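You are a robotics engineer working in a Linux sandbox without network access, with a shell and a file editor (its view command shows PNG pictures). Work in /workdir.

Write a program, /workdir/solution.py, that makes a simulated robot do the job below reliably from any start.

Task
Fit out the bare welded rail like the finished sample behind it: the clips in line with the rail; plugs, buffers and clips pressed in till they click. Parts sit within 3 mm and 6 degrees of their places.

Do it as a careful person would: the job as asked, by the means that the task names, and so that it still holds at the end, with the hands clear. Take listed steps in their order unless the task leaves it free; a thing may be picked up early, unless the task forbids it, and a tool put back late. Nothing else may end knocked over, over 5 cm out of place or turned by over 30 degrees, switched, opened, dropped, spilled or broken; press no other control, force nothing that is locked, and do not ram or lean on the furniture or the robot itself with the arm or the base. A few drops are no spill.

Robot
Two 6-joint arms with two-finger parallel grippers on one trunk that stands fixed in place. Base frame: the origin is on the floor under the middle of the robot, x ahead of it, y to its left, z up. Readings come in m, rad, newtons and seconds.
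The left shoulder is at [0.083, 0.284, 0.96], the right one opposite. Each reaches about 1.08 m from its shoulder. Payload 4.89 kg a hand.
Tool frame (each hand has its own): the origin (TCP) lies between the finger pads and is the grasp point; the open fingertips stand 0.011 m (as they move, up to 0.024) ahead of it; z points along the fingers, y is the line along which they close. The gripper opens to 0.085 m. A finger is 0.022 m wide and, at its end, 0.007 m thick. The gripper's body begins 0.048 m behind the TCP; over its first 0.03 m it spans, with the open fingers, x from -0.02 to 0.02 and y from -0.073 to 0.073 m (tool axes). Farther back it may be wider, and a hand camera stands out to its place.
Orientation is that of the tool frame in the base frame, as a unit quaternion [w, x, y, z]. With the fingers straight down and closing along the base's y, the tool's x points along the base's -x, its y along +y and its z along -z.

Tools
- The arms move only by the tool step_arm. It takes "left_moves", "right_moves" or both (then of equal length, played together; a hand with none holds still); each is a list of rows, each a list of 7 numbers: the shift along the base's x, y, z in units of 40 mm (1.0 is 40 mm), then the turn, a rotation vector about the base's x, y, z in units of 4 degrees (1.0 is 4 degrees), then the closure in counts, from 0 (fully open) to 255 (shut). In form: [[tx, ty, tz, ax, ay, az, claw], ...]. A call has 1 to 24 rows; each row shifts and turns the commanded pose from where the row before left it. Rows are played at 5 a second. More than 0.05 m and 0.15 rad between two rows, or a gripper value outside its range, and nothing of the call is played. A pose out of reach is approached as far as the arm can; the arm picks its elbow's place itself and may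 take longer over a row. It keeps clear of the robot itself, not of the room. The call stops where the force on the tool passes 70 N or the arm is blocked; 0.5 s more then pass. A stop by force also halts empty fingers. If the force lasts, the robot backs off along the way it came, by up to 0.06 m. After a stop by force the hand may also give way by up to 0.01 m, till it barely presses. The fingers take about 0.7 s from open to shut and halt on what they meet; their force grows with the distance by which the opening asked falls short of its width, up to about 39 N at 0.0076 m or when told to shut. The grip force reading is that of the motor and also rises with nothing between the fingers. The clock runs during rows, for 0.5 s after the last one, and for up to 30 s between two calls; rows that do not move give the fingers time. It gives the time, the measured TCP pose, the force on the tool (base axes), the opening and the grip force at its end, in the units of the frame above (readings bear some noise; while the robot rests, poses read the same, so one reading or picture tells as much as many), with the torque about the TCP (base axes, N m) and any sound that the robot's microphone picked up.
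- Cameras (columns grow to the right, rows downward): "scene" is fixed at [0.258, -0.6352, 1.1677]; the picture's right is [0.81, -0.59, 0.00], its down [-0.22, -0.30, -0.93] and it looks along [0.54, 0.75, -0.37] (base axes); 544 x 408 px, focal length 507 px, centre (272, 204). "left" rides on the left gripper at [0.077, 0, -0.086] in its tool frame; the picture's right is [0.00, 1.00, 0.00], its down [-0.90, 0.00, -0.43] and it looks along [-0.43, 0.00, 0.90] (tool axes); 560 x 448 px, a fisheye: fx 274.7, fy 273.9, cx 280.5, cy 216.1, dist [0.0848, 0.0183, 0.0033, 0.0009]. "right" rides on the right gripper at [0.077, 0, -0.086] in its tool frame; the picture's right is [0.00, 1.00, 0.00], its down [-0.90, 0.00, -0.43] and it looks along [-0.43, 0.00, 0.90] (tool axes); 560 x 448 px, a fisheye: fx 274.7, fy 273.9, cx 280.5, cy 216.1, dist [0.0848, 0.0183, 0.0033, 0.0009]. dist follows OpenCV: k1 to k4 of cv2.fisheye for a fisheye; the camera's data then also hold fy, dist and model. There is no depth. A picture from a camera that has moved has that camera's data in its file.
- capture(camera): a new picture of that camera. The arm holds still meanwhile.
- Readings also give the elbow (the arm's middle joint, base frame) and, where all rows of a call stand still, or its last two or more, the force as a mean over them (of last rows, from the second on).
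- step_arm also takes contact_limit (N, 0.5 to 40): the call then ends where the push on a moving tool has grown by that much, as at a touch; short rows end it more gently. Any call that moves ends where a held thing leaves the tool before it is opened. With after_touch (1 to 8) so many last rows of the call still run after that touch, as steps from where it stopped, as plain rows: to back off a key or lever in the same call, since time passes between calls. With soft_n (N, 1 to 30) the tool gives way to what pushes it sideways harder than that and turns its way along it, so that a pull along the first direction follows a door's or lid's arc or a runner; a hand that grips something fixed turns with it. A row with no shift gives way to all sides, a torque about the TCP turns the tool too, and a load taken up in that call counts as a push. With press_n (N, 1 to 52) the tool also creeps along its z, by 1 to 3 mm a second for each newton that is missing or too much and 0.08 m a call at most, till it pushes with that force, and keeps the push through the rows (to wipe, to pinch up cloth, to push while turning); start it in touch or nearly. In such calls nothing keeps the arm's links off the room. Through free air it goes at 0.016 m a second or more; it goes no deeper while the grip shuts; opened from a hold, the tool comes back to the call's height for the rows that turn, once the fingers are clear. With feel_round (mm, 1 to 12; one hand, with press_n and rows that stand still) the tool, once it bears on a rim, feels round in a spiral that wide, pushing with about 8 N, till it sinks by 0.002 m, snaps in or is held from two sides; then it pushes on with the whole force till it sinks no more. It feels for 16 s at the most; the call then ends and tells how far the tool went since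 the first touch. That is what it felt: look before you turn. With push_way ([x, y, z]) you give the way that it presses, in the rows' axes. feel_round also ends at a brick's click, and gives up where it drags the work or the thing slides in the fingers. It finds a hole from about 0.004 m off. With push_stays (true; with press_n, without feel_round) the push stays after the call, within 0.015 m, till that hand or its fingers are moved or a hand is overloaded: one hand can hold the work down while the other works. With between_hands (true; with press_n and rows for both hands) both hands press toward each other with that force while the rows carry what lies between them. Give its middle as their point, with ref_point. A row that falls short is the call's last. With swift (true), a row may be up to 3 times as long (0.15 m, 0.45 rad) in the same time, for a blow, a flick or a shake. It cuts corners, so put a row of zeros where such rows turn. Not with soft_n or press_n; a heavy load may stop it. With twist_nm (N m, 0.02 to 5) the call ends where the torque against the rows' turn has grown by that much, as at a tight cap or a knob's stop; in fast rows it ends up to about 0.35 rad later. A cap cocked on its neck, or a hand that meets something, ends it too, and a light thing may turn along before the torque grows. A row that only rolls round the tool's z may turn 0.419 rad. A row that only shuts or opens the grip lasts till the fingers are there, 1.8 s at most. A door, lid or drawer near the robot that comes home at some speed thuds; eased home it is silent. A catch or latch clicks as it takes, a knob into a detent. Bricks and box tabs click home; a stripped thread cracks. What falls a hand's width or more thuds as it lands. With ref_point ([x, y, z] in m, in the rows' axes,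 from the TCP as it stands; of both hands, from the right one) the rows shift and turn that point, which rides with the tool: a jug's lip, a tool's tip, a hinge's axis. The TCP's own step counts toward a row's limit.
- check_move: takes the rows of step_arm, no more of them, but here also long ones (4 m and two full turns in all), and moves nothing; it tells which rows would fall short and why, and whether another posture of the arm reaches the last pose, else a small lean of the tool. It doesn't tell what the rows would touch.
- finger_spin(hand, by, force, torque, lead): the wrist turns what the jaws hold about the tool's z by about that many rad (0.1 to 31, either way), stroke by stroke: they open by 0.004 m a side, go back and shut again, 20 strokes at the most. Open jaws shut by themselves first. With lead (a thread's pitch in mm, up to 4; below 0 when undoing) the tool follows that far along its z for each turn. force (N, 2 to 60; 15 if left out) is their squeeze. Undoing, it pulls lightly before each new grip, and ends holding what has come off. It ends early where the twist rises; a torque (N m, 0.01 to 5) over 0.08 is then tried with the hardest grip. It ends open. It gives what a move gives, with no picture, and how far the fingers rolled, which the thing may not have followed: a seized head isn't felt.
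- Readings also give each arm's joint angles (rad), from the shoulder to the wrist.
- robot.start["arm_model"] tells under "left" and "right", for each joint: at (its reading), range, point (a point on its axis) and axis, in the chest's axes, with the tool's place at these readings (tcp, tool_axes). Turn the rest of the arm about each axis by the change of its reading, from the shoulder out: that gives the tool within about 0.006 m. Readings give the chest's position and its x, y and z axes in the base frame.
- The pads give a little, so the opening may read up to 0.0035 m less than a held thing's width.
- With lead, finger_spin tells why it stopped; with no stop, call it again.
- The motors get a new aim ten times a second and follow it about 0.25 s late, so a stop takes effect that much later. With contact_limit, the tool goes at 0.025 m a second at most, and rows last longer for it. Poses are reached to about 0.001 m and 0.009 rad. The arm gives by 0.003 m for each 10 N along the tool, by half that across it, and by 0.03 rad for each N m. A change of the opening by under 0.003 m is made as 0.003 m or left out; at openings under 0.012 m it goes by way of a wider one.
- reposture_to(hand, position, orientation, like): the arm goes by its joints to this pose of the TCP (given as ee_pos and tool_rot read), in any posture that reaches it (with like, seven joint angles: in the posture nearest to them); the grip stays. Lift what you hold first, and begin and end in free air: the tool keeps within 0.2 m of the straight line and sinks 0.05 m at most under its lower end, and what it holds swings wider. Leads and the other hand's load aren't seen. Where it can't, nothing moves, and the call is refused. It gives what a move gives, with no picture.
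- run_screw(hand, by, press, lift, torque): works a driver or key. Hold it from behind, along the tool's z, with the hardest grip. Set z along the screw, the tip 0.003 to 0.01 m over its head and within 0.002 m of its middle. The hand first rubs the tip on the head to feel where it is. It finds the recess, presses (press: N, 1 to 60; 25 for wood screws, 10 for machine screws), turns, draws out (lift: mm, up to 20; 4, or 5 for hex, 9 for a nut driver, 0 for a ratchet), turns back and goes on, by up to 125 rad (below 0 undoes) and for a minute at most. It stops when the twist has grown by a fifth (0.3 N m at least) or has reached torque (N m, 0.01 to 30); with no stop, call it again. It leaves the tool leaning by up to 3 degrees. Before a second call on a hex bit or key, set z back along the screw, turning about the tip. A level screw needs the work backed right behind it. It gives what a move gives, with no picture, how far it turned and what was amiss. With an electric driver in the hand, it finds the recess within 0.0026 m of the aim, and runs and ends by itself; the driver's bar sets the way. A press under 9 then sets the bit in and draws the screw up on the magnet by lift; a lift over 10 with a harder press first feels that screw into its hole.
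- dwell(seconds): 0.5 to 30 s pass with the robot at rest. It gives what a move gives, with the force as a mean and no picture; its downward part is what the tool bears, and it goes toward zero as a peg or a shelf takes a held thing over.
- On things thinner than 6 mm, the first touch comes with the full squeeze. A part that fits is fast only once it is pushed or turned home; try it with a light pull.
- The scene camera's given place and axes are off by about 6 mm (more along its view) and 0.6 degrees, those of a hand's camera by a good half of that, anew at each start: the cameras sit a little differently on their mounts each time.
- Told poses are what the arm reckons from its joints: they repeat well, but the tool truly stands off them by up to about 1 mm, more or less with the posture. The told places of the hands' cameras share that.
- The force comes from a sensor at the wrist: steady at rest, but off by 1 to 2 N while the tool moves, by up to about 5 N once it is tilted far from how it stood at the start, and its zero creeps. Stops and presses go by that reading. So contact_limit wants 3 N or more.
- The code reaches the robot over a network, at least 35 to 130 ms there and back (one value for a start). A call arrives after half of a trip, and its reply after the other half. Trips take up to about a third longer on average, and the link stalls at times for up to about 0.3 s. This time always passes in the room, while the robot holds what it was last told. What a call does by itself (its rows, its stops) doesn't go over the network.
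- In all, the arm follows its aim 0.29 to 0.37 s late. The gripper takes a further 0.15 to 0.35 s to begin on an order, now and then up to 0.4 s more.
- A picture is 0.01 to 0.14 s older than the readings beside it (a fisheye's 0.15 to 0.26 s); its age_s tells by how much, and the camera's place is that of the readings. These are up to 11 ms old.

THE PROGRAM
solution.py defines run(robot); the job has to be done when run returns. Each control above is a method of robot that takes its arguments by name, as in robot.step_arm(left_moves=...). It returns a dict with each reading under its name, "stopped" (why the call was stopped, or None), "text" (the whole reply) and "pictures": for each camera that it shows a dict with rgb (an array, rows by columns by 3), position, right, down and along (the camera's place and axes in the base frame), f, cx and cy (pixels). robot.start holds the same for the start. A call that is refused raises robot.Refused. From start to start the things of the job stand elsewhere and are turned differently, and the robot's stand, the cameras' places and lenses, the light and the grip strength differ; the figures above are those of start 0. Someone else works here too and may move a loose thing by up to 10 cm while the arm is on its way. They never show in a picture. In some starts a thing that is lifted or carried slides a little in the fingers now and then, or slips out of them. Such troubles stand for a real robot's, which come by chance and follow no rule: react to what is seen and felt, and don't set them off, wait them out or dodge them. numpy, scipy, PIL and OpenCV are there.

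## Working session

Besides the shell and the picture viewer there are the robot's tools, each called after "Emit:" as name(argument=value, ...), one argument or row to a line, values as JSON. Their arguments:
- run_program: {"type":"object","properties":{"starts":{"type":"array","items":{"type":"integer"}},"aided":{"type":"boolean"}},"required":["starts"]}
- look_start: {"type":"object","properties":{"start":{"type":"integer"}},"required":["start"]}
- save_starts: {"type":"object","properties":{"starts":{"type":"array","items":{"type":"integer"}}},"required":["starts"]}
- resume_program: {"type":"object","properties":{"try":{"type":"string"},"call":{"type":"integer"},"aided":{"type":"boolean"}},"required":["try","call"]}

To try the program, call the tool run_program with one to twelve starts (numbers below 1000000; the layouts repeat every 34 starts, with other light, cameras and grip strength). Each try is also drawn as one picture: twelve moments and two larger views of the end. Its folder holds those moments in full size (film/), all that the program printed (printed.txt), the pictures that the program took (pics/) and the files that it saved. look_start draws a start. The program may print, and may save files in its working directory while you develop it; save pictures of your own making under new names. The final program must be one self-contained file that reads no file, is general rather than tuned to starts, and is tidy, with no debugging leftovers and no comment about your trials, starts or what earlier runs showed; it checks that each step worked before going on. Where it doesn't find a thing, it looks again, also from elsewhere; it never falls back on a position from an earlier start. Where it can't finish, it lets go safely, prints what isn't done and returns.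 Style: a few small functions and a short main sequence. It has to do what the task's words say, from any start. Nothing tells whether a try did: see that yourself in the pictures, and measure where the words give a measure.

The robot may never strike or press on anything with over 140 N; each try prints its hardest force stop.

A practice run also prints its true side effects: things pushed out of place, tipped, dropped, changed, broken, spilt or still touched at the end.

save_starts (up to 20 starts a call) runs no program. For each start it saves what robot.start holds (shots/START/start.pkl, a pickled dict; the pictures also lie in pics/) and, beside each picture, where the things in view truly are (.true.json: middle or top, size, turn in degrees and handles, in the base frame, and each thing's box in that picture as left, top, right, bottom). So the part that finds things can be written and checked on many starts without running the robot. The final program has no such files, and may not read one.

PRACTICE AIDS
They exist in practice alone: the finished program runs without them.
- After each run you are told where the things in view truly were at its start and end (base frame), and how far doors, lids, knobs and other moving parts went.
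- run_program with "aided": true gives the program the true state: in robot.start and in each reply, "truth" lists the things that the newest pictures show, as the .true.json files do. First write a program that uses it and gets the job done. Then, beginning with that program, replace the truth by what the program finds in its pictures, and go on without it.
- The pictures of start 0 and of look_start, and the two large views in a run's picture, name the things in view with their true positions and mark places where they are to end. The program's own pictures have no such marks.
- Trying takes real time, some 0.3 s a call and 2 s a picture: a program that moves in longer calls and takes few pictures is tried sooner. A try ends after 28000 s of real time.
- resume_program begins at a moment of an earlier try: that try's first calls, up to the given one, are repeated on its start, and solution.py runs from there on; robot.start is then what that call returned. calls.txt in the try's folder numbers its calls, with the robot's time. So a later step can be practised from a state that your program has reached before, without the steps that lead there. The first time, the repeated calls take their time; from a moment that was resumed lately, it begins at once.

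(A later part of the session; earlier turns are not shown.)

View /workdir/runs/020_start146/film.png

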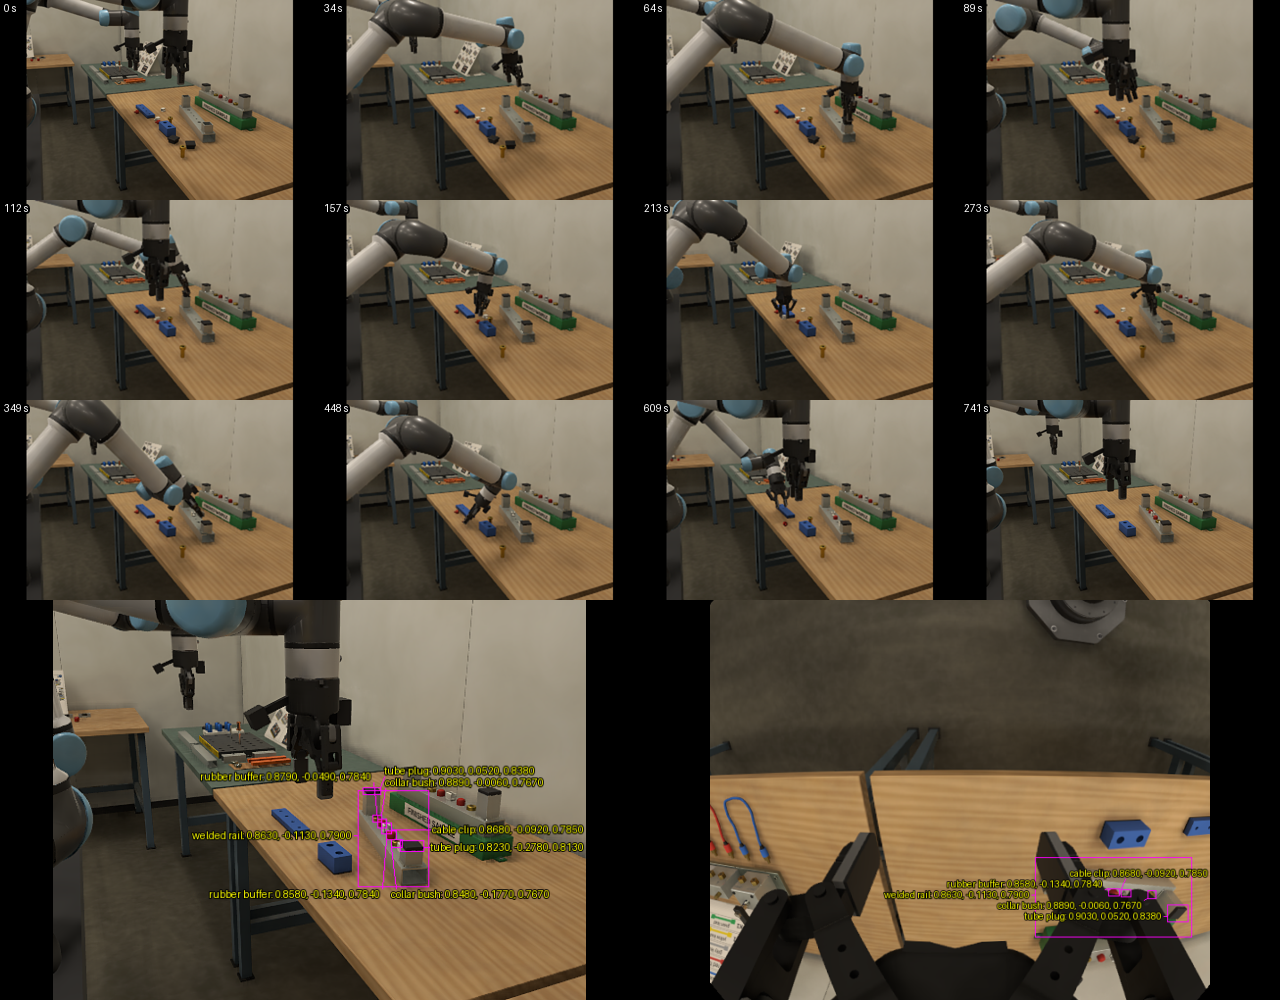

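```bash
cd /workdir; ls; ls src dev; wc -l src/*.py; cat dev/build.py; cat dev/chk.py
```

```text
dev
pics
runs
shots
solution.py
src
src_v1
src_v2
src_v3
src_v4
src_v5
start0
tr.py
v
dev:
build.py
c2.py
cam.py
cases.py
chk.py
corr5L.npy
data.py
e1.py
e2.py
e3.py
e4.py
ed.py
f1.py
f2.py
f3.py
f4.py
kin.py
lib.py
m1.py
mont.py
pv.py
s1.py
s2.py
s3.py
s4.py
s5.py
s6.py
s7.py
t1.py
t10.py
t11.py
t12.py
t2.py
t3.py
t4.py
t5.py
t6.py
t7.py
t8.py
t9.py
tr.sh
u1.py
u2.py
w1.py
w10.py
w11.py
w12.py
w13.py
w2.py
w3.py
w4.py
w5.py
w6.py
w7.py
w8.py
w9.py
x_drop.py

src:
a_geometry.py
b_vision.py
c_find.py
d_arm.py
e_plan.py
f_job.py
z_debug.py
  183 src/a_geometry.py
  215 src/b_vision.py
  302 src/c_find.py
  182 src/d_arm.py
  209 src/e_plan.py
  338 src/f_job.py
   93 src/z_debug.py
 1522 total
import glob,sys
mode=sys.argv[1] if len(sys.argv)>1 else 'debug'
s=''.join(open(f).read() for f in sorted(glob.glob('/workdir/src/[a-y]_*.py')))
if mode=='final': s=''.join(l for l in s.splitlines(True) if not l.rstrip().endswith('#D'))
else:
    s+=open('/workdir/src/z_debug.py').read()
    if mode=='survey': s=s.replace('SURVEY_ONLY = False','SURVEY_ONLY = True')
    for extra in sys.argv[2:]: s+=open(extra).read()
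compile(s,'solution.py','exec'); open('/workdir/solution.py','w').write(s); print(mode,len(s.splitlines()),'lines')
# stdin: "START: <the 'truly, at the end' list>" per line, or compact rows
import sys,re,numpy as np
SE=[('plug',-170,.813),('clip',-110,.785),('bush',-66,.767),('buffer',-22,.784),('clip',22,.785),('buffer',66,.784),('bush',110,.767),('plug',170,.838)]
for l in sys.stdin:
    if ':' not in l: continue
    name,rest=l.split(':',1)
    T=[(m[0],np.array(eval(m[1])),float(m[2])) for m in re.findall(r'(\w+) middle (\[.*?\]), turned (-?[\d.]+)',rest)]
    _,c,y=next(t for t in T if t[0]=='rail'); a=np.array([np.cos(np.radians(y)),np.sin(np.radians(y))])
    d=[];ang=[];dz=[]
    for k,x,z in SE:
        p=np.r_[c[:2]+a*x/1000,z]; t=min((t for t in T if t[0]==k),key=lambda t:np.linalg.norm(t[1]-p),default=(k,p+1,0))
        d.append(np.linalg.norm(t[1]-p)*1000); dz.append(abs(t[1][2]-z)*1000)
        if k in('clip','plug'): per=180 if k=='clip' else 90; ang.append(abs((t[2]-y+per/2)%per-per/2))
    print(name,f"worst place {max(d):.1f} mm (height {max(dz):.0f}), worst turn {max(ang):.0f} deg, rail z {c[2]}",'OK' if max(d)<3 and max(ang)<6 else 'FAIL')
```

```bash
cd /workdir; cat src/a_geometry.py src/b_vision.py
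```

```text
"""Fit out the bare rail like the sample: plugs, clips, buffers and bushes.

The hand cameras find the things by fitting their shapes to colour masks. A planner chooses hand,
grip and lean from reach and clearance, and sets a part down in between where one grip won't do.
Each part is lowered into its hole by touch and pressed until its click is heard.
"""
from contextlib import suppress
from copy import copy
from dataclasses import dataclass, replace
from functools import lru_cache
from itertools import product

import cv2
import numpy as np
from scipy.optimize import least_squares
from scipy.spatial.transform import Rotation

MM, DEG = 0.001, np.pi / 180
X, Y, UP = np.eye(3)
TABLE = 0.74
WORK_AREA = np.array([[0.50, -0.60], [1.40, 0.60]])


# ---------------------------------------------------------------- geometry

def unit(v):
    return v / np.linalg.norm(v, axis=-1, keepdims=True)


def ramp(value, low, high):
    return np.clip((value - low) / (high - low), 0, 1)


def heading(angle):
    return np.stack([np.cos(angle), np.sin(angle), np.zeros_like(angle, float)], -1)


def bearing(v):
    return np.arctan2(v[..., 1], v[..., 0])


def dot(a, b):
    return (a * b).sum(-1)


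def frame(place=(0, 0, 0), axes=np.eye(3)):
    pose = np.eye(4)
    pose[:3, :3], pose[:3, 3] = axes, place
    return pose


def turn(rotvec):
    return frame(axes=cv2.Rodrigues(np.array(rotvec, float))[0])


def apply(pose, points):
    """Points carried by a pose, or by each of a stack of poses."""
    place = pose[:3, 3] if pose.ndim == 2 else pose[:, None, :3, 3]
    return points @ pose[..., :3, :3].swapaxes(-1, -2) + place


def lifted(pose, rise):
    return pose + np.multiply.outer(rise, frame(UP) - frame())


def spun(pose, rotvec):
    """The pose turned where it stands, about the base's axes."""
    return frame(pose[:3, 3], (turn(rotvec) @ pose)[:3, :3])


def gap(a, b):
    """Shift and turn from one pose to another."""
    return b[:3, 3] - a[:3, 3], Rotation.from_matrix(b[:3, :3] @ a[:3, :3].T).as_rotvec()


def apart(a, b):
    return np.linalg.norm(a[:2, 3] - b[:2, 3])


def box(xs, ys, zs):
    return np.array(list(product(xs, ys, zs)), float) * MM


def lathe(*rings, sides=16):
    """Convex body of revolution through (radius, height) rings, in mm."""
    angles = np.arange(sides) * 2 * np.pi / sides
    return np.array([r * heading(a) + z * UP for r, z in rings for a in angles]) * MM


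def slab(*rings):
    """Convex body of square section with blunt corners through (half width, height) rings, in mm."""
    return np.vstack([box((-a, a), (-b, b), (z,)) for r, z in rings for a, b in ((r, r - 2.5), (r - 2.5, r))])


# ---------------------------------------------------------------- the things of the job

@dataclass(eq=False)
class Kind:
    """Shape as convex solids. A part's origin is where it meets the rail, its stem points down."""
    name: str
    colour: str
    solids: list
    rests: tuple = ((0, 0),)      # stable poses, likeliest first, as turns about x and y in degrees
    symmetry: int = 2             # equal poses in a turn about its z; 0 if round
    grip: float = 0.0             # height at which the pads take it

    def __post_init__(self):
        self.points = np.vstack(self.solids)
        self.low, self.high = self.points.min(0), self.points.max(0)
        self.middle = (self.low + self.high) / 2
        self.radius = np.linalg.norm(self.points - self.middle, axis=1).max()
        self.spins = np.array([turn(angle * DEG * UP) for angle in range(0, 360, 360 // (self.symmetry or 24))])
        self.rests = [turn(np.array([*angles, 0]) * DEG) for angles in self.rests]


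STEM = lathe((2.6, -10.5), (4.1, -6.5), (4.1, 3))
PLUG = Kind('plug', 'dark', [slab((20, 0), (20, 6), (17.4, 8.5)), slab((15.2, -14), (16.6, -11), (16.6, 3))],
            ((0, 0), (73, 0), (180, 0)), 4, 6 * MM)
BUSH = Kind('bush', 'gold', [lathe((12.3, 0), (12.3, 9.5)), lathe((7.3, -36.5), (7.3, 3))],
            ((0, 0), (82, 0), (180, 0)), 0, 6.5 * MM)
BUFFER = Kind('buffer', 'red', [lathe((11, 0), (10.9, 11), (8.4, 15.3), (5, 16)), STEM],
              ((90, 0), (120, 0), (180, 0), (51, 0)), 0, 11.5 * MM)
CLIP = Kind('clip', 'white', [box((-11, 11), (-9, 9), (0, 4)), box((-11, 11), (-9, -5), (0, 20)),
                              box((-11, 11), (5, 9), (0, 20)), STEM + 0.5 * MM * UP],
            ((90, 0), (0, 90), (180, 0), (0, 50)), 2, 13.5 * MM)
RAIL = Kind('rail', 'white', [box((-200, 200), (-30, 30), (-40, 0)), box((-190, -150), (-20, 20), (-9, 35)),
                              box((150, 190), (-20, 20), (-9, 60))], symmetry=1)
CLIP_BLOCK = Kind('clip block', 'blue', [box((-97, 97), (-22, 22), (-18, 0))])
BUSH_BLOCK = Kind('bush block', 'blue', [box((-47, 47), (-22, 22), (-42, 0))])
STAND = Kind('stand', 'green', [box((-220, 220), (-43, 43), (-48, 0))])
SAMPLE = box((-215, 215), (-35, 35), (0, 115))
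DECK = box((-148, 148), (-26, 26), (-1, 0))
PARTS, BLOCKS = (PLUG, CLIP, BUFFER, BUSH), (CLIP_BLOCK, BUSH_BLOCK)
HOLES = np.array([-110, -66, -22, 22, 66, 110]) * MM
BORES = np.array([7.5, 15.2, 7.5, 7.5, 7.5, 15.2]) * MM
MOUTHS = (np.array([-170, 0, 35]) * MM, np.array([170, 0, 60]) * MM)


@dataclass(eq=False)
class Thing:
    kind: Kind
    pose: np.ndarray
    seen_from: float = np.inf
    patches: tuple = ()           # the cut-outs of the last pictures that it was fitted to

    def solids(self):
        extra = [SAMPLE] if self.kind is STAND else []
        return [apply(self.pose, solid) for solid in self.kind.solids + extra]

    def middle(self):
        return apply(self.pose, self.kind.middle)


@dataclass(eq=False)
class Seat:
    """A place on the rail, the kind of part it takes, and how far that part has got."""
    kind: Kind
    place: np.ndarray
    hole: int = None
    filled: bool = False
    done: bool = False
    tries: int = 0


def resting(kind, pose, ground):
    """The pose shifted up or down till the thing lies on the ground."""
    return lifted(pose, ground - apply(pose, kind.points)[:, 2].min())


def fingertip(opening):
    """How far the fingertips stand ahead of the TCP: they swing forward as they shut."""
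    return np.sqrt(0.0575 ** 2 - (opening / 2 - 0.0057) ** 2) - 0.033


def fingers(opening):
    """Pad and linkage of each finger in the tool frame, as convex clouds of points."""
    pad = [(11, 0, 0), (11, 8, 0), (11, 0, -9), (11, 9, -9), (11, 0, -18), (11, 14, -18),
           (11, 0, -28), (11, 15, -28), (11, 0, -38), (11, 16, -38)]
    link = [(20, 0, -39), (20, 16, -39), (15, 33, -45), (21, 5, -52)]
    root = np.array([0, opening / 2, fingertip(opening)])
    pad, link = (np.vstack([box((-x, 0, x), (y,), (z,)) for x, y, z in rows]) + root for rows in (pad, link))
    link = np.vstack([link, box((-17, 0, 17), (52,), (-46,)), box((-21, 0, 21), (10, 35, 68), (-62, -82))])
    return [solid * [1, side, 1] for solid in (pad, link) for side in (-1, 1)]


# ---------------------------------------------------------------- pictures

CAMERA_PLACE = np.array([0.077, 0, -0.086])


def tones_of(rgb, table):
    """Redness, blueness and lightness, relative to the wood in the pixels that show the table."""
    red, green, blue = cv2.split(np.log(cv2.GaussianBlur(rgb, (0, 0), 0.7) + 8))
    tones = np.dstack([red - green, blue - green, green])
    wood = (abs(tones[..., 0] - 0.22) < 0.17) & (abs(tones[..., 1] + 0.38) < 0.22) & (green > 4)
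    wood = next((w for w in (wood & table, wood) if w.mean() > 0.01), green > 0)
    return tones - np.median(tones[wood], 0)


def colour_masks(tones):
    a, b, light = cv2.split(tones)
    masks = dict(red=ramp(a, 0.25, 0.55), blue=ramp(b, 0.42, 0.62) * ramp(-a, 0.1, 0.25))
    masks['green'] = ramp(-a, 0.35, 0.6) * (1 - masks['blue'])
    masks['gold'] = ramp(-b, 0.12, 0.36) * (1 - masks['red']) * (1 - masks['green'])
    plain = np.clip(1 - sum(masks.values()), 0, 1)
    grey = cv2.morphologyEx(plain * ramp(b - a, 0.1, 0.3), cv2.MORPH_OPEN, np.ones((3, 3)))
    masks['dark'] = np.maximum(plain * ramp(-light, 0.95, 1.35), grey * ramp(-light, 0.2, 0.45))
    masks['white'] = grey
    masks['wood'] = np.clip(plain - np.maximum(grey, masks['dark']), 0, 1)
    return masks


def shade_mask(rgb):
    """Spots that are much darker than what lies round them."""
    grey = rgb.mean(2)
    return ramp(grey / (cv2.morphologyEx(grey, cv2.MORPH_CLOSE, np.ones((41, 41))) + 1), 0.8, 0.6)


def matte(rgb, mask):
    """The mask with its edge put halfway between the colours on either side of it."""
    inner, outer = (cv2.erode(side.astype(np.float32), np.ones((3, 3))) for side in (mask > 0.5, mask < 0.3))
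    near = [cv2.GaussianBlur(side, (0, 0), 1.5) for side in (inner, outer)]
    front, back = (cv2.GaussianBlur(rgb * side[..., None], (0, 0), 1.5) / (share[..., None] + 1e-6)
                   for side, share in zip((inner, outer), near))
    contrast = ((front - back) ** 2).sum(2)
    edge = (np.minimum(*near) > 0.02) & (contrast > 400)
    return np.where(edge, np.clip(((rgb - back) * (front - back)).sum(2) / (contrast + 1), 0, 1), mask)


class View:
    """A hand camera's picture, placed by the tool's pose and the camera's correction on its mount."""

    def __init__(self, picture, tool, opening, mount):
        self.rgb = picture['rgb'].astype(np.float32)
        axes = Rotation.from_matrix(np.column_stack([picture[k] for k in ('right', 'down', 'along')]))
        self.tool, self.told = tool, frame(apply(tool, CAMERA_PLACE), axes.as_matrix())
        self.pose = self.told @ mount
        self.place = self.pose[:3, 3]
        self.focal = np.array([picture['f'], picture['fy']])
        self.centre = np.array([picture['cx'], picture['cy']]) - 0.5
        self.angles = np.linspace(0, np.pi, 2000)
        self.radii = self.angles * np.polyval([*picture['dist'][::-1], 1], self.angles ** 2)
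        self.clear = 1 - self.outline([apply(tool, solid) for solid in fingers(opening)], 2)
        self.clear[int(0.8 * len(self.clear)):] = 0
        self.pixels = np.dstack(np.indices(self.clear.shape)[::-1])
        floor = self.on_level(self.pixels, TABLE)
        table = (abs(floor[..., 0] - 0.95) < 0.25) & (abs(floor[..., 1]) < 0.55) & (self.clear > 0)
        self.tones = tones_of(self.rgb, table)
        self.masks = dict(colour_masks(self.tones), shade=shade_mask(self.rgb))
        self.mattes, self.backdrop = {}, None

    def project(self, points):
        x, y, z = np.moveaxis((points - self.place) @ self.pose[:3, :3], -1, 0)
        side = np.hypot(x, y) + 1e-12
        scale = np.interp(np.arctan2(side, z), self.angles, self.radii) / side
        return np.stack([x * scale, y * scale], -1) * self.focal + self.centre

    def ray(self, pixels):
        flat = (pixels - self.centre) / self.focal
        radius = np.linalg.norm(flat, axis=-1, keepdims=True) + 1e-12
        angle = np.interp(radius, self.radii, self.angles)
        return np.concatenate([flat * np.sin(angle) / radius, np.cos(angle)], -1) @ self.pose[:3, :3].T

    def on_level(self, pixels, height):
        ray = self.ray(pixels)
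        return self.place + ray * (height - self.place[2]) / np.minimum(ray[..., 2:], -1e-3)

    def sample(self, image, points):
        """The image's values where a grid of points shows; zero outside the picture."""
        return cv2.remap(image, self.project(points).astype(np.float32), None, cv2.INTER_LINEAR)

    def mask(self, colour):
        if colour not in self.mattes:
            self.mattes[colour] = matte(self.rgb, self.masks[colour])
        return self.mattes[colour]

    def outline(self, solids, margin):
        """Where convex solids show in the picture, widened by some pixels."""
        image = np.zeros(self.rgb.shape[:2], np.float32)
        for solid in solids:
            pieces = np.linspace(solid.mean(0), solid, 2)[1:]
            if np.ptp(solid, axis=0).max() > 0.15:
                cuts = np.linspace(solid[:4], solid[4:], 9)
                pieces = np.concatenate([cuts[:-1], cuts[1:]], 1)
            for piece in pieces:
                if (unit(piece - self.place) @ self.pose[:3, 2]).min() > -0.2:
                    cv2.fillConvexPoly(image, cv2.convexHull(self.project(piece).round().astype(np.int32)), 1)
        return cv2.dilate(image, np.ones((2 * margin + 1,) * 2))


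def uneven(view, rail, plain):
    """Where something breaks the rail's sameness along its length, looking only at the plain pixels."""
    grid = apply(rail, np.dstack([*np.mgrid[-100:101, -143:144][::-1] * MM, np.zeros((201, 287))]))
    usable = cv2.erode(view.sample(plain, grid), np.ones((3, 5))) > 0.99
    slope = cv2.Sobel(cv2.GaussianBlur(view.sample(view.tones, grid), (0, 0), 0.7), -1, 1, 0) / 8
    slope[..., 2] -= cv2.blur(slope[..., 2], (15, 1))
    edges = np.linalg.norm(slope * [2, 2, 1], axis=2) * usable
    found = (edges > 0.012 + 2.5 * np.median(np.append(edges[usable], 0))).astype(np.float32)
    for step, size in ((cv2.MORPH_CLOSE, (1, 21)), (cv2.MORPH_CLOSE, (5, 5)),
                       (cv2.MORPH_OPEN, (5, 5)), (cv2.MORPH_ERODE, (3, 5))):
        found = cv2.morphologyEx(found, step, np.ones(size))
    cells = apply(np.linalg.inv(rail), view.on_level(view.pixels, rail[2, 3]))[..., :2] / MM + [143, 100]
    return cv2.remap(found, cells.astype(np.float32), None, cv2.INTER_LINEAR)


def against_rail(view, rail, others):
    """The view with masks that tell plugs and clips from the rail behind them."""
    def outline(solids, margin):
        return view.outline([apply(rail.pose, solid) for solid in solids], margin)

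    whole, uprights = outline(RAIL.solids, 2), outline(RAIL.solids[1:], 3)
    top = np.maximum(uprights, outline([box((-200, 200), (-30, 30), (-1, 0))], 0))
    ends = outline([box((x, x + 1), (-30, 30), (-40, 0)) for x in (-200, 199)], 2) * (1 - top)
    dark = ramp(-view.tones[..., 2], 0.4, 0.65) * (1 - ends)
    holes = outline([lathe((BORES[i] / MM / 2 + 1, 0), (0, 0)) + HOLES[i] * X for i in find_holes(view, rail.pose)], 2)
    taken = view.outline([solid for thing in others if thing is not rail for solid in thing.solids()], 3)
    plain = outline(RAIL.solids[:1], 4) * view.clear * (1 - np.max([uprights, holes, taken], 0))
    view = copy(view)
    view.masks, view.mattes, view.backdrop = dict(view.masks), {}, rail
    view.masks['dark'] = np.where(whole, dark * (1 - holes), view.masks['dark'])
    view.masks['white'] = np.maximum(uneven(view, rail.pose, plain), view.masks['white'] * (1 - whole))
    view.mattes['white'] = view.masks['white']
    return view


class Patch:
    """A small undistorted cut-out of a view, in which outlines are compared with a mask."""

    def __init__(self, view, mask, weight, centre, radius, size=56):
        along = unit(centre - view.place)
        right = unit(np.cross(view.pose[:3, 1], along))
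        self.axes, self.place = np.column_stack([right, np.cross(along, right), along]), view.place
        self.step = 2 * radius / np.linalg.norm(centre - view.place) / size
        self.cells = np.indices((size, size))[::-1].reshape(2, -1).T - (size - 1) / 2
        self.points = (self.place + self.ray(self.cells)).reshape(size, size, 3)
        pixels = self.step * view.focal[0]
        self.mask = view.sample(cv2.GaussianBlur(mask, (0, 0), 0.3 * pixels + 0.1), self.points)
        self.weight = view.sample(weight, self.points)
        self.soft = 1.2 + 2 / pixels

    def ray(self, cells):
        return np.append(cells * self.step, np.ones_like(cells[..., :1]), -1) @ self.axes.T

    def project(self, points):
        seen = (points - self.place) @ self.axes
        return seen[..., :2] / np.maximum(seen[..., 2:], 0.01) / self.step

    def cover(self, solids):
        """Soft silhouette of convex solids."""
        outside = np.inf
        for solid in solids:
            flat = self.project(solid)
            corners = flat[cv2.convexHull(flat.astype(np.float32), returnPoints=False)[:, 0]]
            normals = unit((np.roll(corners, -1, 0) - corners)[:, ::-1] * [1, -1])
            reach = normals @ self.cells.T - (normals * corners).sum(1)[:, None]
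            outside = np.minimum(outside, reach.max(0))
        return np.clip(0.5 - outside / self.soft, 0, 1).reshape(self.mask.shape)

    def misfit(self, solids):
        return ((self.cover(solids) - self.mask) * self.weight).ravel()

    def slide(self, solids, reach):
        """The least squared misfit of an outline shifted by up to so many cells, and that shift."""
        gain = np.pad((2 * self.mask - 1) * self.weight ** 2, reach)
        _, best, _, cell = cv2.minMaxLoc(cv2.matchTemplate(gain, self.cover(solids).astype(np.float32), cv2.TM_CCORR))
        return ((self.mask * self.weight) ** 2).sum() - best, np.array(cell, float) - reach


def solve(residual, count):
    """Least squares from zero over unknowns that are scaled to their likely error."""
    return least_squares(lambda x: residual(x - 9), np.full(count, 9.0), method='lm', x_scale=1.0,
                         diff_step=1e-3, xtol=2e-4, ftol=1e-4, max_nfev=25 * count).x - 9


def calibrate(view, opening):
    """The camera's correction on its mount, from where the open pads show in its picture."""
    inner, tip = opening / 2 / MM + 0.7, fingertip(opening) / MM - 0.3
    pads = [box((-12.2, 9.8), (side * inner, side * (inner + 9)), (tip - 30, tip)) for side in (-1, 1)]
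    rims = [box((-14, 14), (side * (inner - 3), side * (inner + 2)), (tip - 22, tip + 3)) for side in (-1, 1)]

    def mount(x):
        return frame(x[:3] * 3.5 * MM) @ turn(x[3:] * 0.35 * DEG)

    def seen(solids, x):
        pose = view.pose @ np.linalg.inv(view.told @ mount(x)) @ view.tool
        return [[apply(pose, solid)] for solid in solids]

    def residual(x):
        return np.concatenate([p.misfit(pad) for p, pad in zip(patches, seen(pads, found + x))] + [0.7 * (found + x)])

    found = np.zeros(6)
    for _ in range(3):
        patches = []
        for rim in seen(rims, found):
            patches.append(Patch(view, view.mask('dark'), view.clear, rim[0].mean(0), 0.025, 72))
            patches[-1].weight = patches[-1].cover(rim)
        found = found + solve(residual, 6)
    return mount(found)
```

```bash
cd /workdir; cat src/c_find.py
```

```text
# ---------------------------------------------------------------- finding things

def identify(view, like, spot, others, earlier=(), refuted=()):
    """The thing of this sort whose outline best fits the picture near a spot, and earlier patches; or None.
    Poses like those that a grip has refuted count for less."""
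    mask, wood = view.mask(like.colour), view.masks['wood']
    foreign = np.clip(1 - mask - wood, 0, 1)
    trust = 1 - foreign if like is STAND else 1 - 0.5 * cv2.dilate(foreign.round(), np.ones((3, 3)))
    free = view.clear * (1 - lookalikes(view, like, others))
    radius = (CLIP_BLOCK if like in BLOCKS else like).radius
    patch = Patch(view, mask, trust * free, spot, 1.35 * radius + 0.008, 56 if like in PARTS else 80)
    fits = [(doubt * (cost + sum(old.slide(shown(kind, pose, ground), 3)[0] for old in earlier)), kind, pose, ground)
            for kind, stance, ground, doubt in stances(view, like, spot, others)
            for cost, pose in fit_stance(patch, kind, stance, ground)]
    if not fits:
        return None
    _, kind, pose, ground = min(fits, key=lambda fit: fit[0] * 2 ** sum(stand_alike(fit[2], old) for old in refuted))
    inside = patch.cover(shown(kind, pose, ground))
    ring = cv2.dilate(inside, np.ones((9, 9))) - cv2.dilate(inside, np.ones((3, 3)))
    backing = np.max([wood, 1 - view.clear, view.outline([s for thing in others for s in thing.solids()], 3)], 0)
    free, wood, backing = (view.sample(image, patch.points) for image in (free, wood * (1 - mask), backing))
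    visible, own, bare = (share(inside, free * what) for what in (1, patch.mask, wood))
    view.scores, view.best = (visible, own, bare, share(ring, free * patch.mask), share(ring, backing)), Thing(kind, pose)  #D
    if visible > 0.65 and own > (0.2 if kind is STAND else 0.7 if view.backdrop else 0.5) and bare < 0.23:
        if share(ring, free * patch.mask) < 0.2 and (kind not in PARTS or share(ring, backing) > 0.72):
            distance = np.linalg.norm(pose[:3, 3] - view.place) / visible ** 2
            return Thing(kind, pose, distance, (*earlier[-1:], patch) if kind in PARTS else ())


def stand_alike(a, b):
    return apart(a, b) < 0.02 and abs(a[2, 2] - b[2, 2]) < 0.2


def share(zone, what):
    return (zone * what).sum() / (zone.sum() + 1e-6)


def shown(kind, pose, ground):
    return [np.maximum(apply(pose, solid), [-9, -9, ground]) for solid in kind.solids]


def stances(view, like, spot, others):
    """How a thing may stand at a spot (on the table, a fixture or a mouth, in a hole), and the doubt of each."""
    def over(pose, half):
        local = apply(np.linalg.inv(pose), view.on_level(view.project(spot), pose[2, 3] + 0.01))
        return (abs(local) < half + 0.004)[:2].all()

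    rests = [(rest, 1 + 0.3 * i) for i, rest in enumerate(like.rests)]
    for kind, (rest, doubt) in product(BLOCKS if like in BLOCKS else [] if view.backdrop else [like], rests):
        yield kind, resting(kind, rest, TABLE), TABLE, doubt
    for fixture in others if like in PARTS else ():
        top, half = fixture.pose[2, 3], DECK.max(0) if fixture.kind is RAIL else fixture.kind.high
        if fixture.kind in (RAIL, *BLOCKS) and over(fixture.pose, half):
            if like is not PLUG:
                yield like, frame(top * UP), top, 0.7 if like is CLIP and not view.backdrop else 1.3
            yield from ((like, resting(like, rest, top), top, 1.3 * doubt) for rest, doubt in rests)
    for mouth in MOUTHS if view.backdrop and like is PLUG else ():
        if over(view.backdrop.pose @ frame(mouth), 0.016):
            top = view.backdrop.pose[2, 3] + mouth[2]
            yield from ((like, frame((top + proud) * UP), top, 1) for proud in (7 * MM, 14 * MM))


def fit_stance(patch, kind, stance, ground):
    """The two best distinct ways to shift and spin a stance onto the patch, with their squared misfits."""
    def under(cell, pose):
        middle, ray = apply(pose, kind.middle), patch.ray(cell)
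        return frame(patch.place + ray * (middle[2] - patch.place[2]) / ray[2] - middle) @ pose

    def rough(pose):
        cost, cell = patch.slide(shown(kind, under(np.zeros(2), pose), ground), len(patch.mask) // 5)
        return cost, under(cell, pose)

    def misfit(pose):
        return patch.misfit(shown(kind, pose, ground))

    def moved(pose, x):
        return frame([x[0] * MM, x[1] * MM, 0]) @ spun(pose, x[2] * MM / kind.radius * UP)

    span = 360 if abs(stance[2, 2]) < 0.9 else 360 // kind.symmetry if kind.symmetry else 1
    guesses = [pose for _, pose in sorted((rough(spun(stance, yaw * DEG * UP)) for yaw in range(0, span, 15)),
                                          key=lambda guess: guess[0])]
    others = [pose for pose in guesses if np.linalg.norm(gap(guesses[0], pose)[1]) > 50 * DEG]
    for guess in guesses[:1] + others[:1]:
        pose = moved(guess, solve(lambda x: np.append(misfit(moved(guess, x)), 0.02 * x), 3))
        yield (misfit(pose) ** 2).sum(), pose


def lookalikes(view, kind, others):
    """Where known things show that could be taken for one of this kind."""
    alike = [t for t in others if t.kind is STAND or t.kind.colour == kind.colour
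             or kind.colour in ('white', 'dark') and t.kind not in BLOCKS]
    return view.outline([solid for thing in alike if thing is not view.backdrop for solid in thing.solids()], 2)


def blobs(view, kind, known):
    """Spots in the work area where the picture shows this kind's colour and no known thing."""
    mask = view.masks[kind.colour] * view.clear * (1 - lookalikes(view, kind, known))
    if view.backdrop:
        mask = cv2.morphologyEx(mask, cv2.MORPH_OPEN, np.ones((7, 7)))
    elif kind.colour == 'white':
        mask = mask * (1 - view.masks['dark'])
    elif kind not in PARTS:
        mask = cv2.morphologyEx(mask, cv2.MORPH_CLOSE, np.ones((15, 121 if kind is STAND else 15)))
    _, _, stats, centres = cv2.connectedComponentsWithStats((mask > 0.5).astype(np.uint8))
    spots = view.on_level(centres, TABLE + min(0.015, kind.radius))
    sides = np.sort(kind.high - kind.low)
    back = min([WORK_AREA[1, 0]] + [thing.pose[0, 3] + 0.06 for thing in known if thing.kind is STAND])
    for spot, pixels in zip(spots[1:], stats[1:, cv2.CC_STAT_AREA]):
        area = pixels * (np.linalg.norm(spot - view.place) / view.focal[0]) ** 2
        if (WORK_AREA[0] < spot[:2]).all() and (spot[:2] < [back, WORK_AREA[1, 1]]).all() and pixels > 15:
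            if 0.08 * sides[0] * sides[2] < area < 6 * sides[1] * sides[2]:
                yield spot


def bare_share(view, thing):
    """How much of a thing's outline shows bare table instead. The rail's walls mirror it, so its top counts."""
    solids = [apply(thing.pose, solid) for solid in ([DECK] if thing.kind is RAIL else thing.kind.solids)]
    inside = cv2.erode(view.outline(solids, 0), np.ones((5, 5))) * view.clear
    return (inside * (view.masks['wood'] > 0.9)).sum() / (inside.sum() + 10)


def find_holes(view, rail):
    """Rays to the middles of those of the rail's holes that show near their expected places."""
    cell = 0.25 * MM
    grid = np.dstack([*np.mgrid[-80:81, -80:81][::-1] * cell, np.zeros((161, 161))])
    rays = {}
    for i in range(len(HOLES)):
        points = apply(rail, grid + HOLES[i] * X)
        dark = (view.sample(view.mask('shade'), points) > 0.5).astype(np.uint8)
        free = cv2.erode(view.sample(view.clear, points), np.ones((9, 9)), borderValue=0)
        if view.sample(view.masks['gold'], points)[40:-40, 40:-40].mean() > 0.2:
            continue
        for contour in cv2.findContours(dark, cv2.RETR_EXTERNAL, cv2.CHAIN_APPROX_NONE)[0]:
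            hull = cv2.convexHull(contour)
            m, radius = cv2.moments(hull), cv2.minEnclosingCircle(hull)[1]
            widths = np.array([2 * np.sqrt(m['m00'] / np.pi), 2 * radius]) * cell
            if abs(widths - BORES[i]).max() < 2 * MM and free[hull[:, 0, 1], hull[:, 0, 0]].min() > 0.9:
                middle = (np.array([m['m10'] / m['m00'], m['m01'] / m['m00'], 80]) - 80) * cell
                rays[i] = unit(apply(rail, middle + HOLES[i] * X) - view.place)
    return rays


def align_rail(view, rail, rays):
    """The rail's pose that puts its holes on these rays."""
    holes, seen = HOLES[list(rays), None] * X, np.array(list(rays.values()))
    level = resting(RAIL, rail, TABLE)

    def moved(x):
        return frame(x[:3] * [5, 5, 0.5] * MM) @ spun(level, x[3] * 0.5 * DEG * UP)

    def residual(x):
        return np.append((unit(apply(moved(x), holes) - view.place) - seen) * view.focal[0] / 0.3, x)

    return moved(least_squares(residual, np.zeros(4), loss='soft_l1', f_scale=2).x)


def read_sample(view, stand):
    """Which part the sample has in each hole, or None if this view doesn't tell."""
    along = np.arange(-132, 132)
    line = apply(stand.pose, np.array([[[x, 0, z] for x in along] for z in range(38, 56)]) * MM)
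    if view.sample(view.clear, line).min() < 0.5:
        return None
    red, gold = (view.sample(view.masks[colour], line).reshape(-1, 6, 44).mean((0, 2)) > 0.06
                 for colour in ('red', 'gold'))
    for way in (1, -1):
        if (gold[::way] == (BORES > 10 * MM)).all() and (red & ~gold).any():
            return [BUSH if g else BUFFER if r else CLIP for r, g in zip(red[::way], gold[::way])]


class Bench:
    """What is known to be on the table, and the seats on the rail."""

    def __init__(self):
        self.things, self.seats, self.views, self.refuted = [], [], [], []

    def all(self, kind):
        return [thing for thing in self.things if thing.kind is kind]

    def one(self, kind):
        return next(iter(self.all(kind)), None)

    def seat_pose(self, seat):
        return self.one(RAIL).pose @ frame(seat.place)

    def known(self, but=None):
        fitted = [Thing(seat.kind, self.seat_pose(seat)) for seat in self.seats if seat.filled and seat is not but]
        return [thing for thing in self.things if thing is not but] + fitted

    def add(self, thing):
        """Take note of a thing, if there is one: as loose, or as standing in its seat."""
        if not thing or self.on_rail(thing) and thing.kind not in self.missing():
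            return
        seat = next((seat for seat in self.seats if self.sits_in(thing, seat) and seat.tries < 4), None)
        if seat:
            seat.filled = True
        else:
            self.things.append(thing)

    def sits_in(self, thing, seat):
        shift = thing.pose[:3, 3] - self.seat_pose(seat)[:3, 3]
        return thing.kind is seat.kind and thing.pose[2, 2] > 0.9 and np.linalg.norm(shift) < 6 * MM

    def on_rail(self, thing):
        local = apply(np.linalg.inv(self.one(RAIL).pose), thing.middle()) if self.seats else np.ones(3)
        return thing.kind in PARTS and (abs(local - 0.03 * UP) < [0.2, 0.036, 0.05]).all()

    def missing(self):
        """The kinds of part of which fewer are known than the rail takes."""
        return [kind for kind in PARTS
                if len(self.all(kind)) < sum(seat.kind is kind and not seat.filled for seat in self.seats)]

    def forget(self, thing):
        self.things = [other for other in self.things if other is not thing]

    def on_table(self, points):
        """Whether the first look round showed wood at all of these points."""
        return np.max([view.sample(view.masks['wood'], points[None]) for view in self.views], 0).min() > 0.5

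    def observe(self, *views):
        """Check what is known against these views, then add what is new in them."""
        for view in views:
            for thing in self.things:
                if thing.kind is not RAIL:
                    self.review(view, thing)
        for kind in (STAND, RAIL, BUSH_BLOCK, BUSH, BUFFER, PLUG, CLIP):
            for view in views[::-1] if kind in PARTS else views:
                for spot in blobs(view, kind, self.known()):
                    if kind not in (STAND, RAIL) or not self.one(kind):
                        self.add(identify(view, kind, spot, self.known(), (), self.refuted))
            if kind in (STAND, RAIL) and not self.one(kind):
                return
        for kind in (PLUG, CLIP):
            if kind in self.missing():
                view = against_rail(views[-1], self.one(RAIL), self.known())
                for spot in blobs(view, kind, self.known()):
                    self.add(identify(view, kind, spot, self.known()))

    def review(self, view, thing):
        """Refit a thing that has shifted or is seen from much nearer; drop it if it has gone."""
        bare = bare_share(view, thing) / (1 if thing.kind in PARTS else 0.5)
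        nearer = np.linalg.norm(thing.middle() - view.place) < 0.7 * thing.seen_from
        whole = view.sample(view.clear, apply(thing.pose, thing.kind.points)[None]).mean() > 0.85
        if (bare > 0.3 or nearer and whole) and not self.refit(view, thing) and bare > 0.6:
            self.forget(thing)

    def refit(self, view, thing):
        """Fit a thing anew in this view; False if the view doesn't show it."""
        if any(patch.place is view.place for patch in thing.patches):
            return True
        others, earlier = self.known(but=thing), thing.patches if bare_share(view, thing) < 0.3 else ()
        if thing.kind in (PLUG, CLIP) and self.on_rail(thing):
            view = against_rail(view, self.one(RAIL), others)
        found = identify(view, thing.kind, thing.middle(), others, earlier, self.refuted)
        if found:
            vars(thing).update(vars(found))
        return bool(found)

    def confirm(self, view, part):
        """Whether a close view bears a part out; one fitted from near need only show no bare table."""
        return part in self.things and (self.refit(view, part) or part.seen_from < 0.35 and not self.on_rail(part)
                                        and bare_share(view, part) < 0.15)

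    def open_holes(self):
        return set(range(len(HOLES))) - {seat.hole for seat in self.seats if seat.filled}

    def seek_rail(self, view):
        """Keep the rail's pose, or take one near its outline that shows more of the open holes; gives their number."""
        def count(pose):
            return len(holes & set(find_holes(view, pose)))

        rail, holes = self.one(RAIL), self.open_holes()
        if count(rail.pose) < len(holes):
            outlines = filter(None, (rail, identify(view, RAIL, rail.middle(), self.known(but=rail))))
            poses = [outline.pose @ frame(shift * MM * X) @ turn(flip * UP)
                     for outline, shift, flip in product(outlines, range(-100, 101, 20), (0, np.pi))]
            best = max((pose for pose in poses if not self.seats or pose[:3, 0] @ rail.pose[:3, 0] > 0), key=count)
            if count(best) > max(count(rail.pose), len(holes) > 1):
                rail.pose = best
                self.things = [thing for thing in self.things if not self.on_rail(thing)]
        return count(rail.pose)

    def sight_rail(self, view):
        """Place the rail exactly by the holes that are seen open. What has clicked in cannot have left its hole."""
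        rail = self.one(RAIL)
        fast = [seat.hole for seat in self.seats if seat.done and seat.kind is not BUSH]
        rays = {hole: ray for hole, ray in find_holes(view, rail.pose).items() if hole not in fast}
        if rays:
            rail.pose = align_rail(view, rail.pose, rays)
        for seat in self.seats:
            if seat.hole in rays:
                seat.filled = seat.done = False
        note('sighted', seen=set(rays), bench=self)  #D

    def check_bushes(self, view):
        """No click tells that a bush is home, and nothing holds it there, so see that each one is."""
        for seat in self.seats:
            if seat.kind is BUSH and seat.filled:
                found = identify(view, BUSH, self.seat_pose(seat)[:3, 3], self.known(but=seat))
                if not (found and self.sits_in(found, seat)):
                    seat.filled = seat.done = False
```

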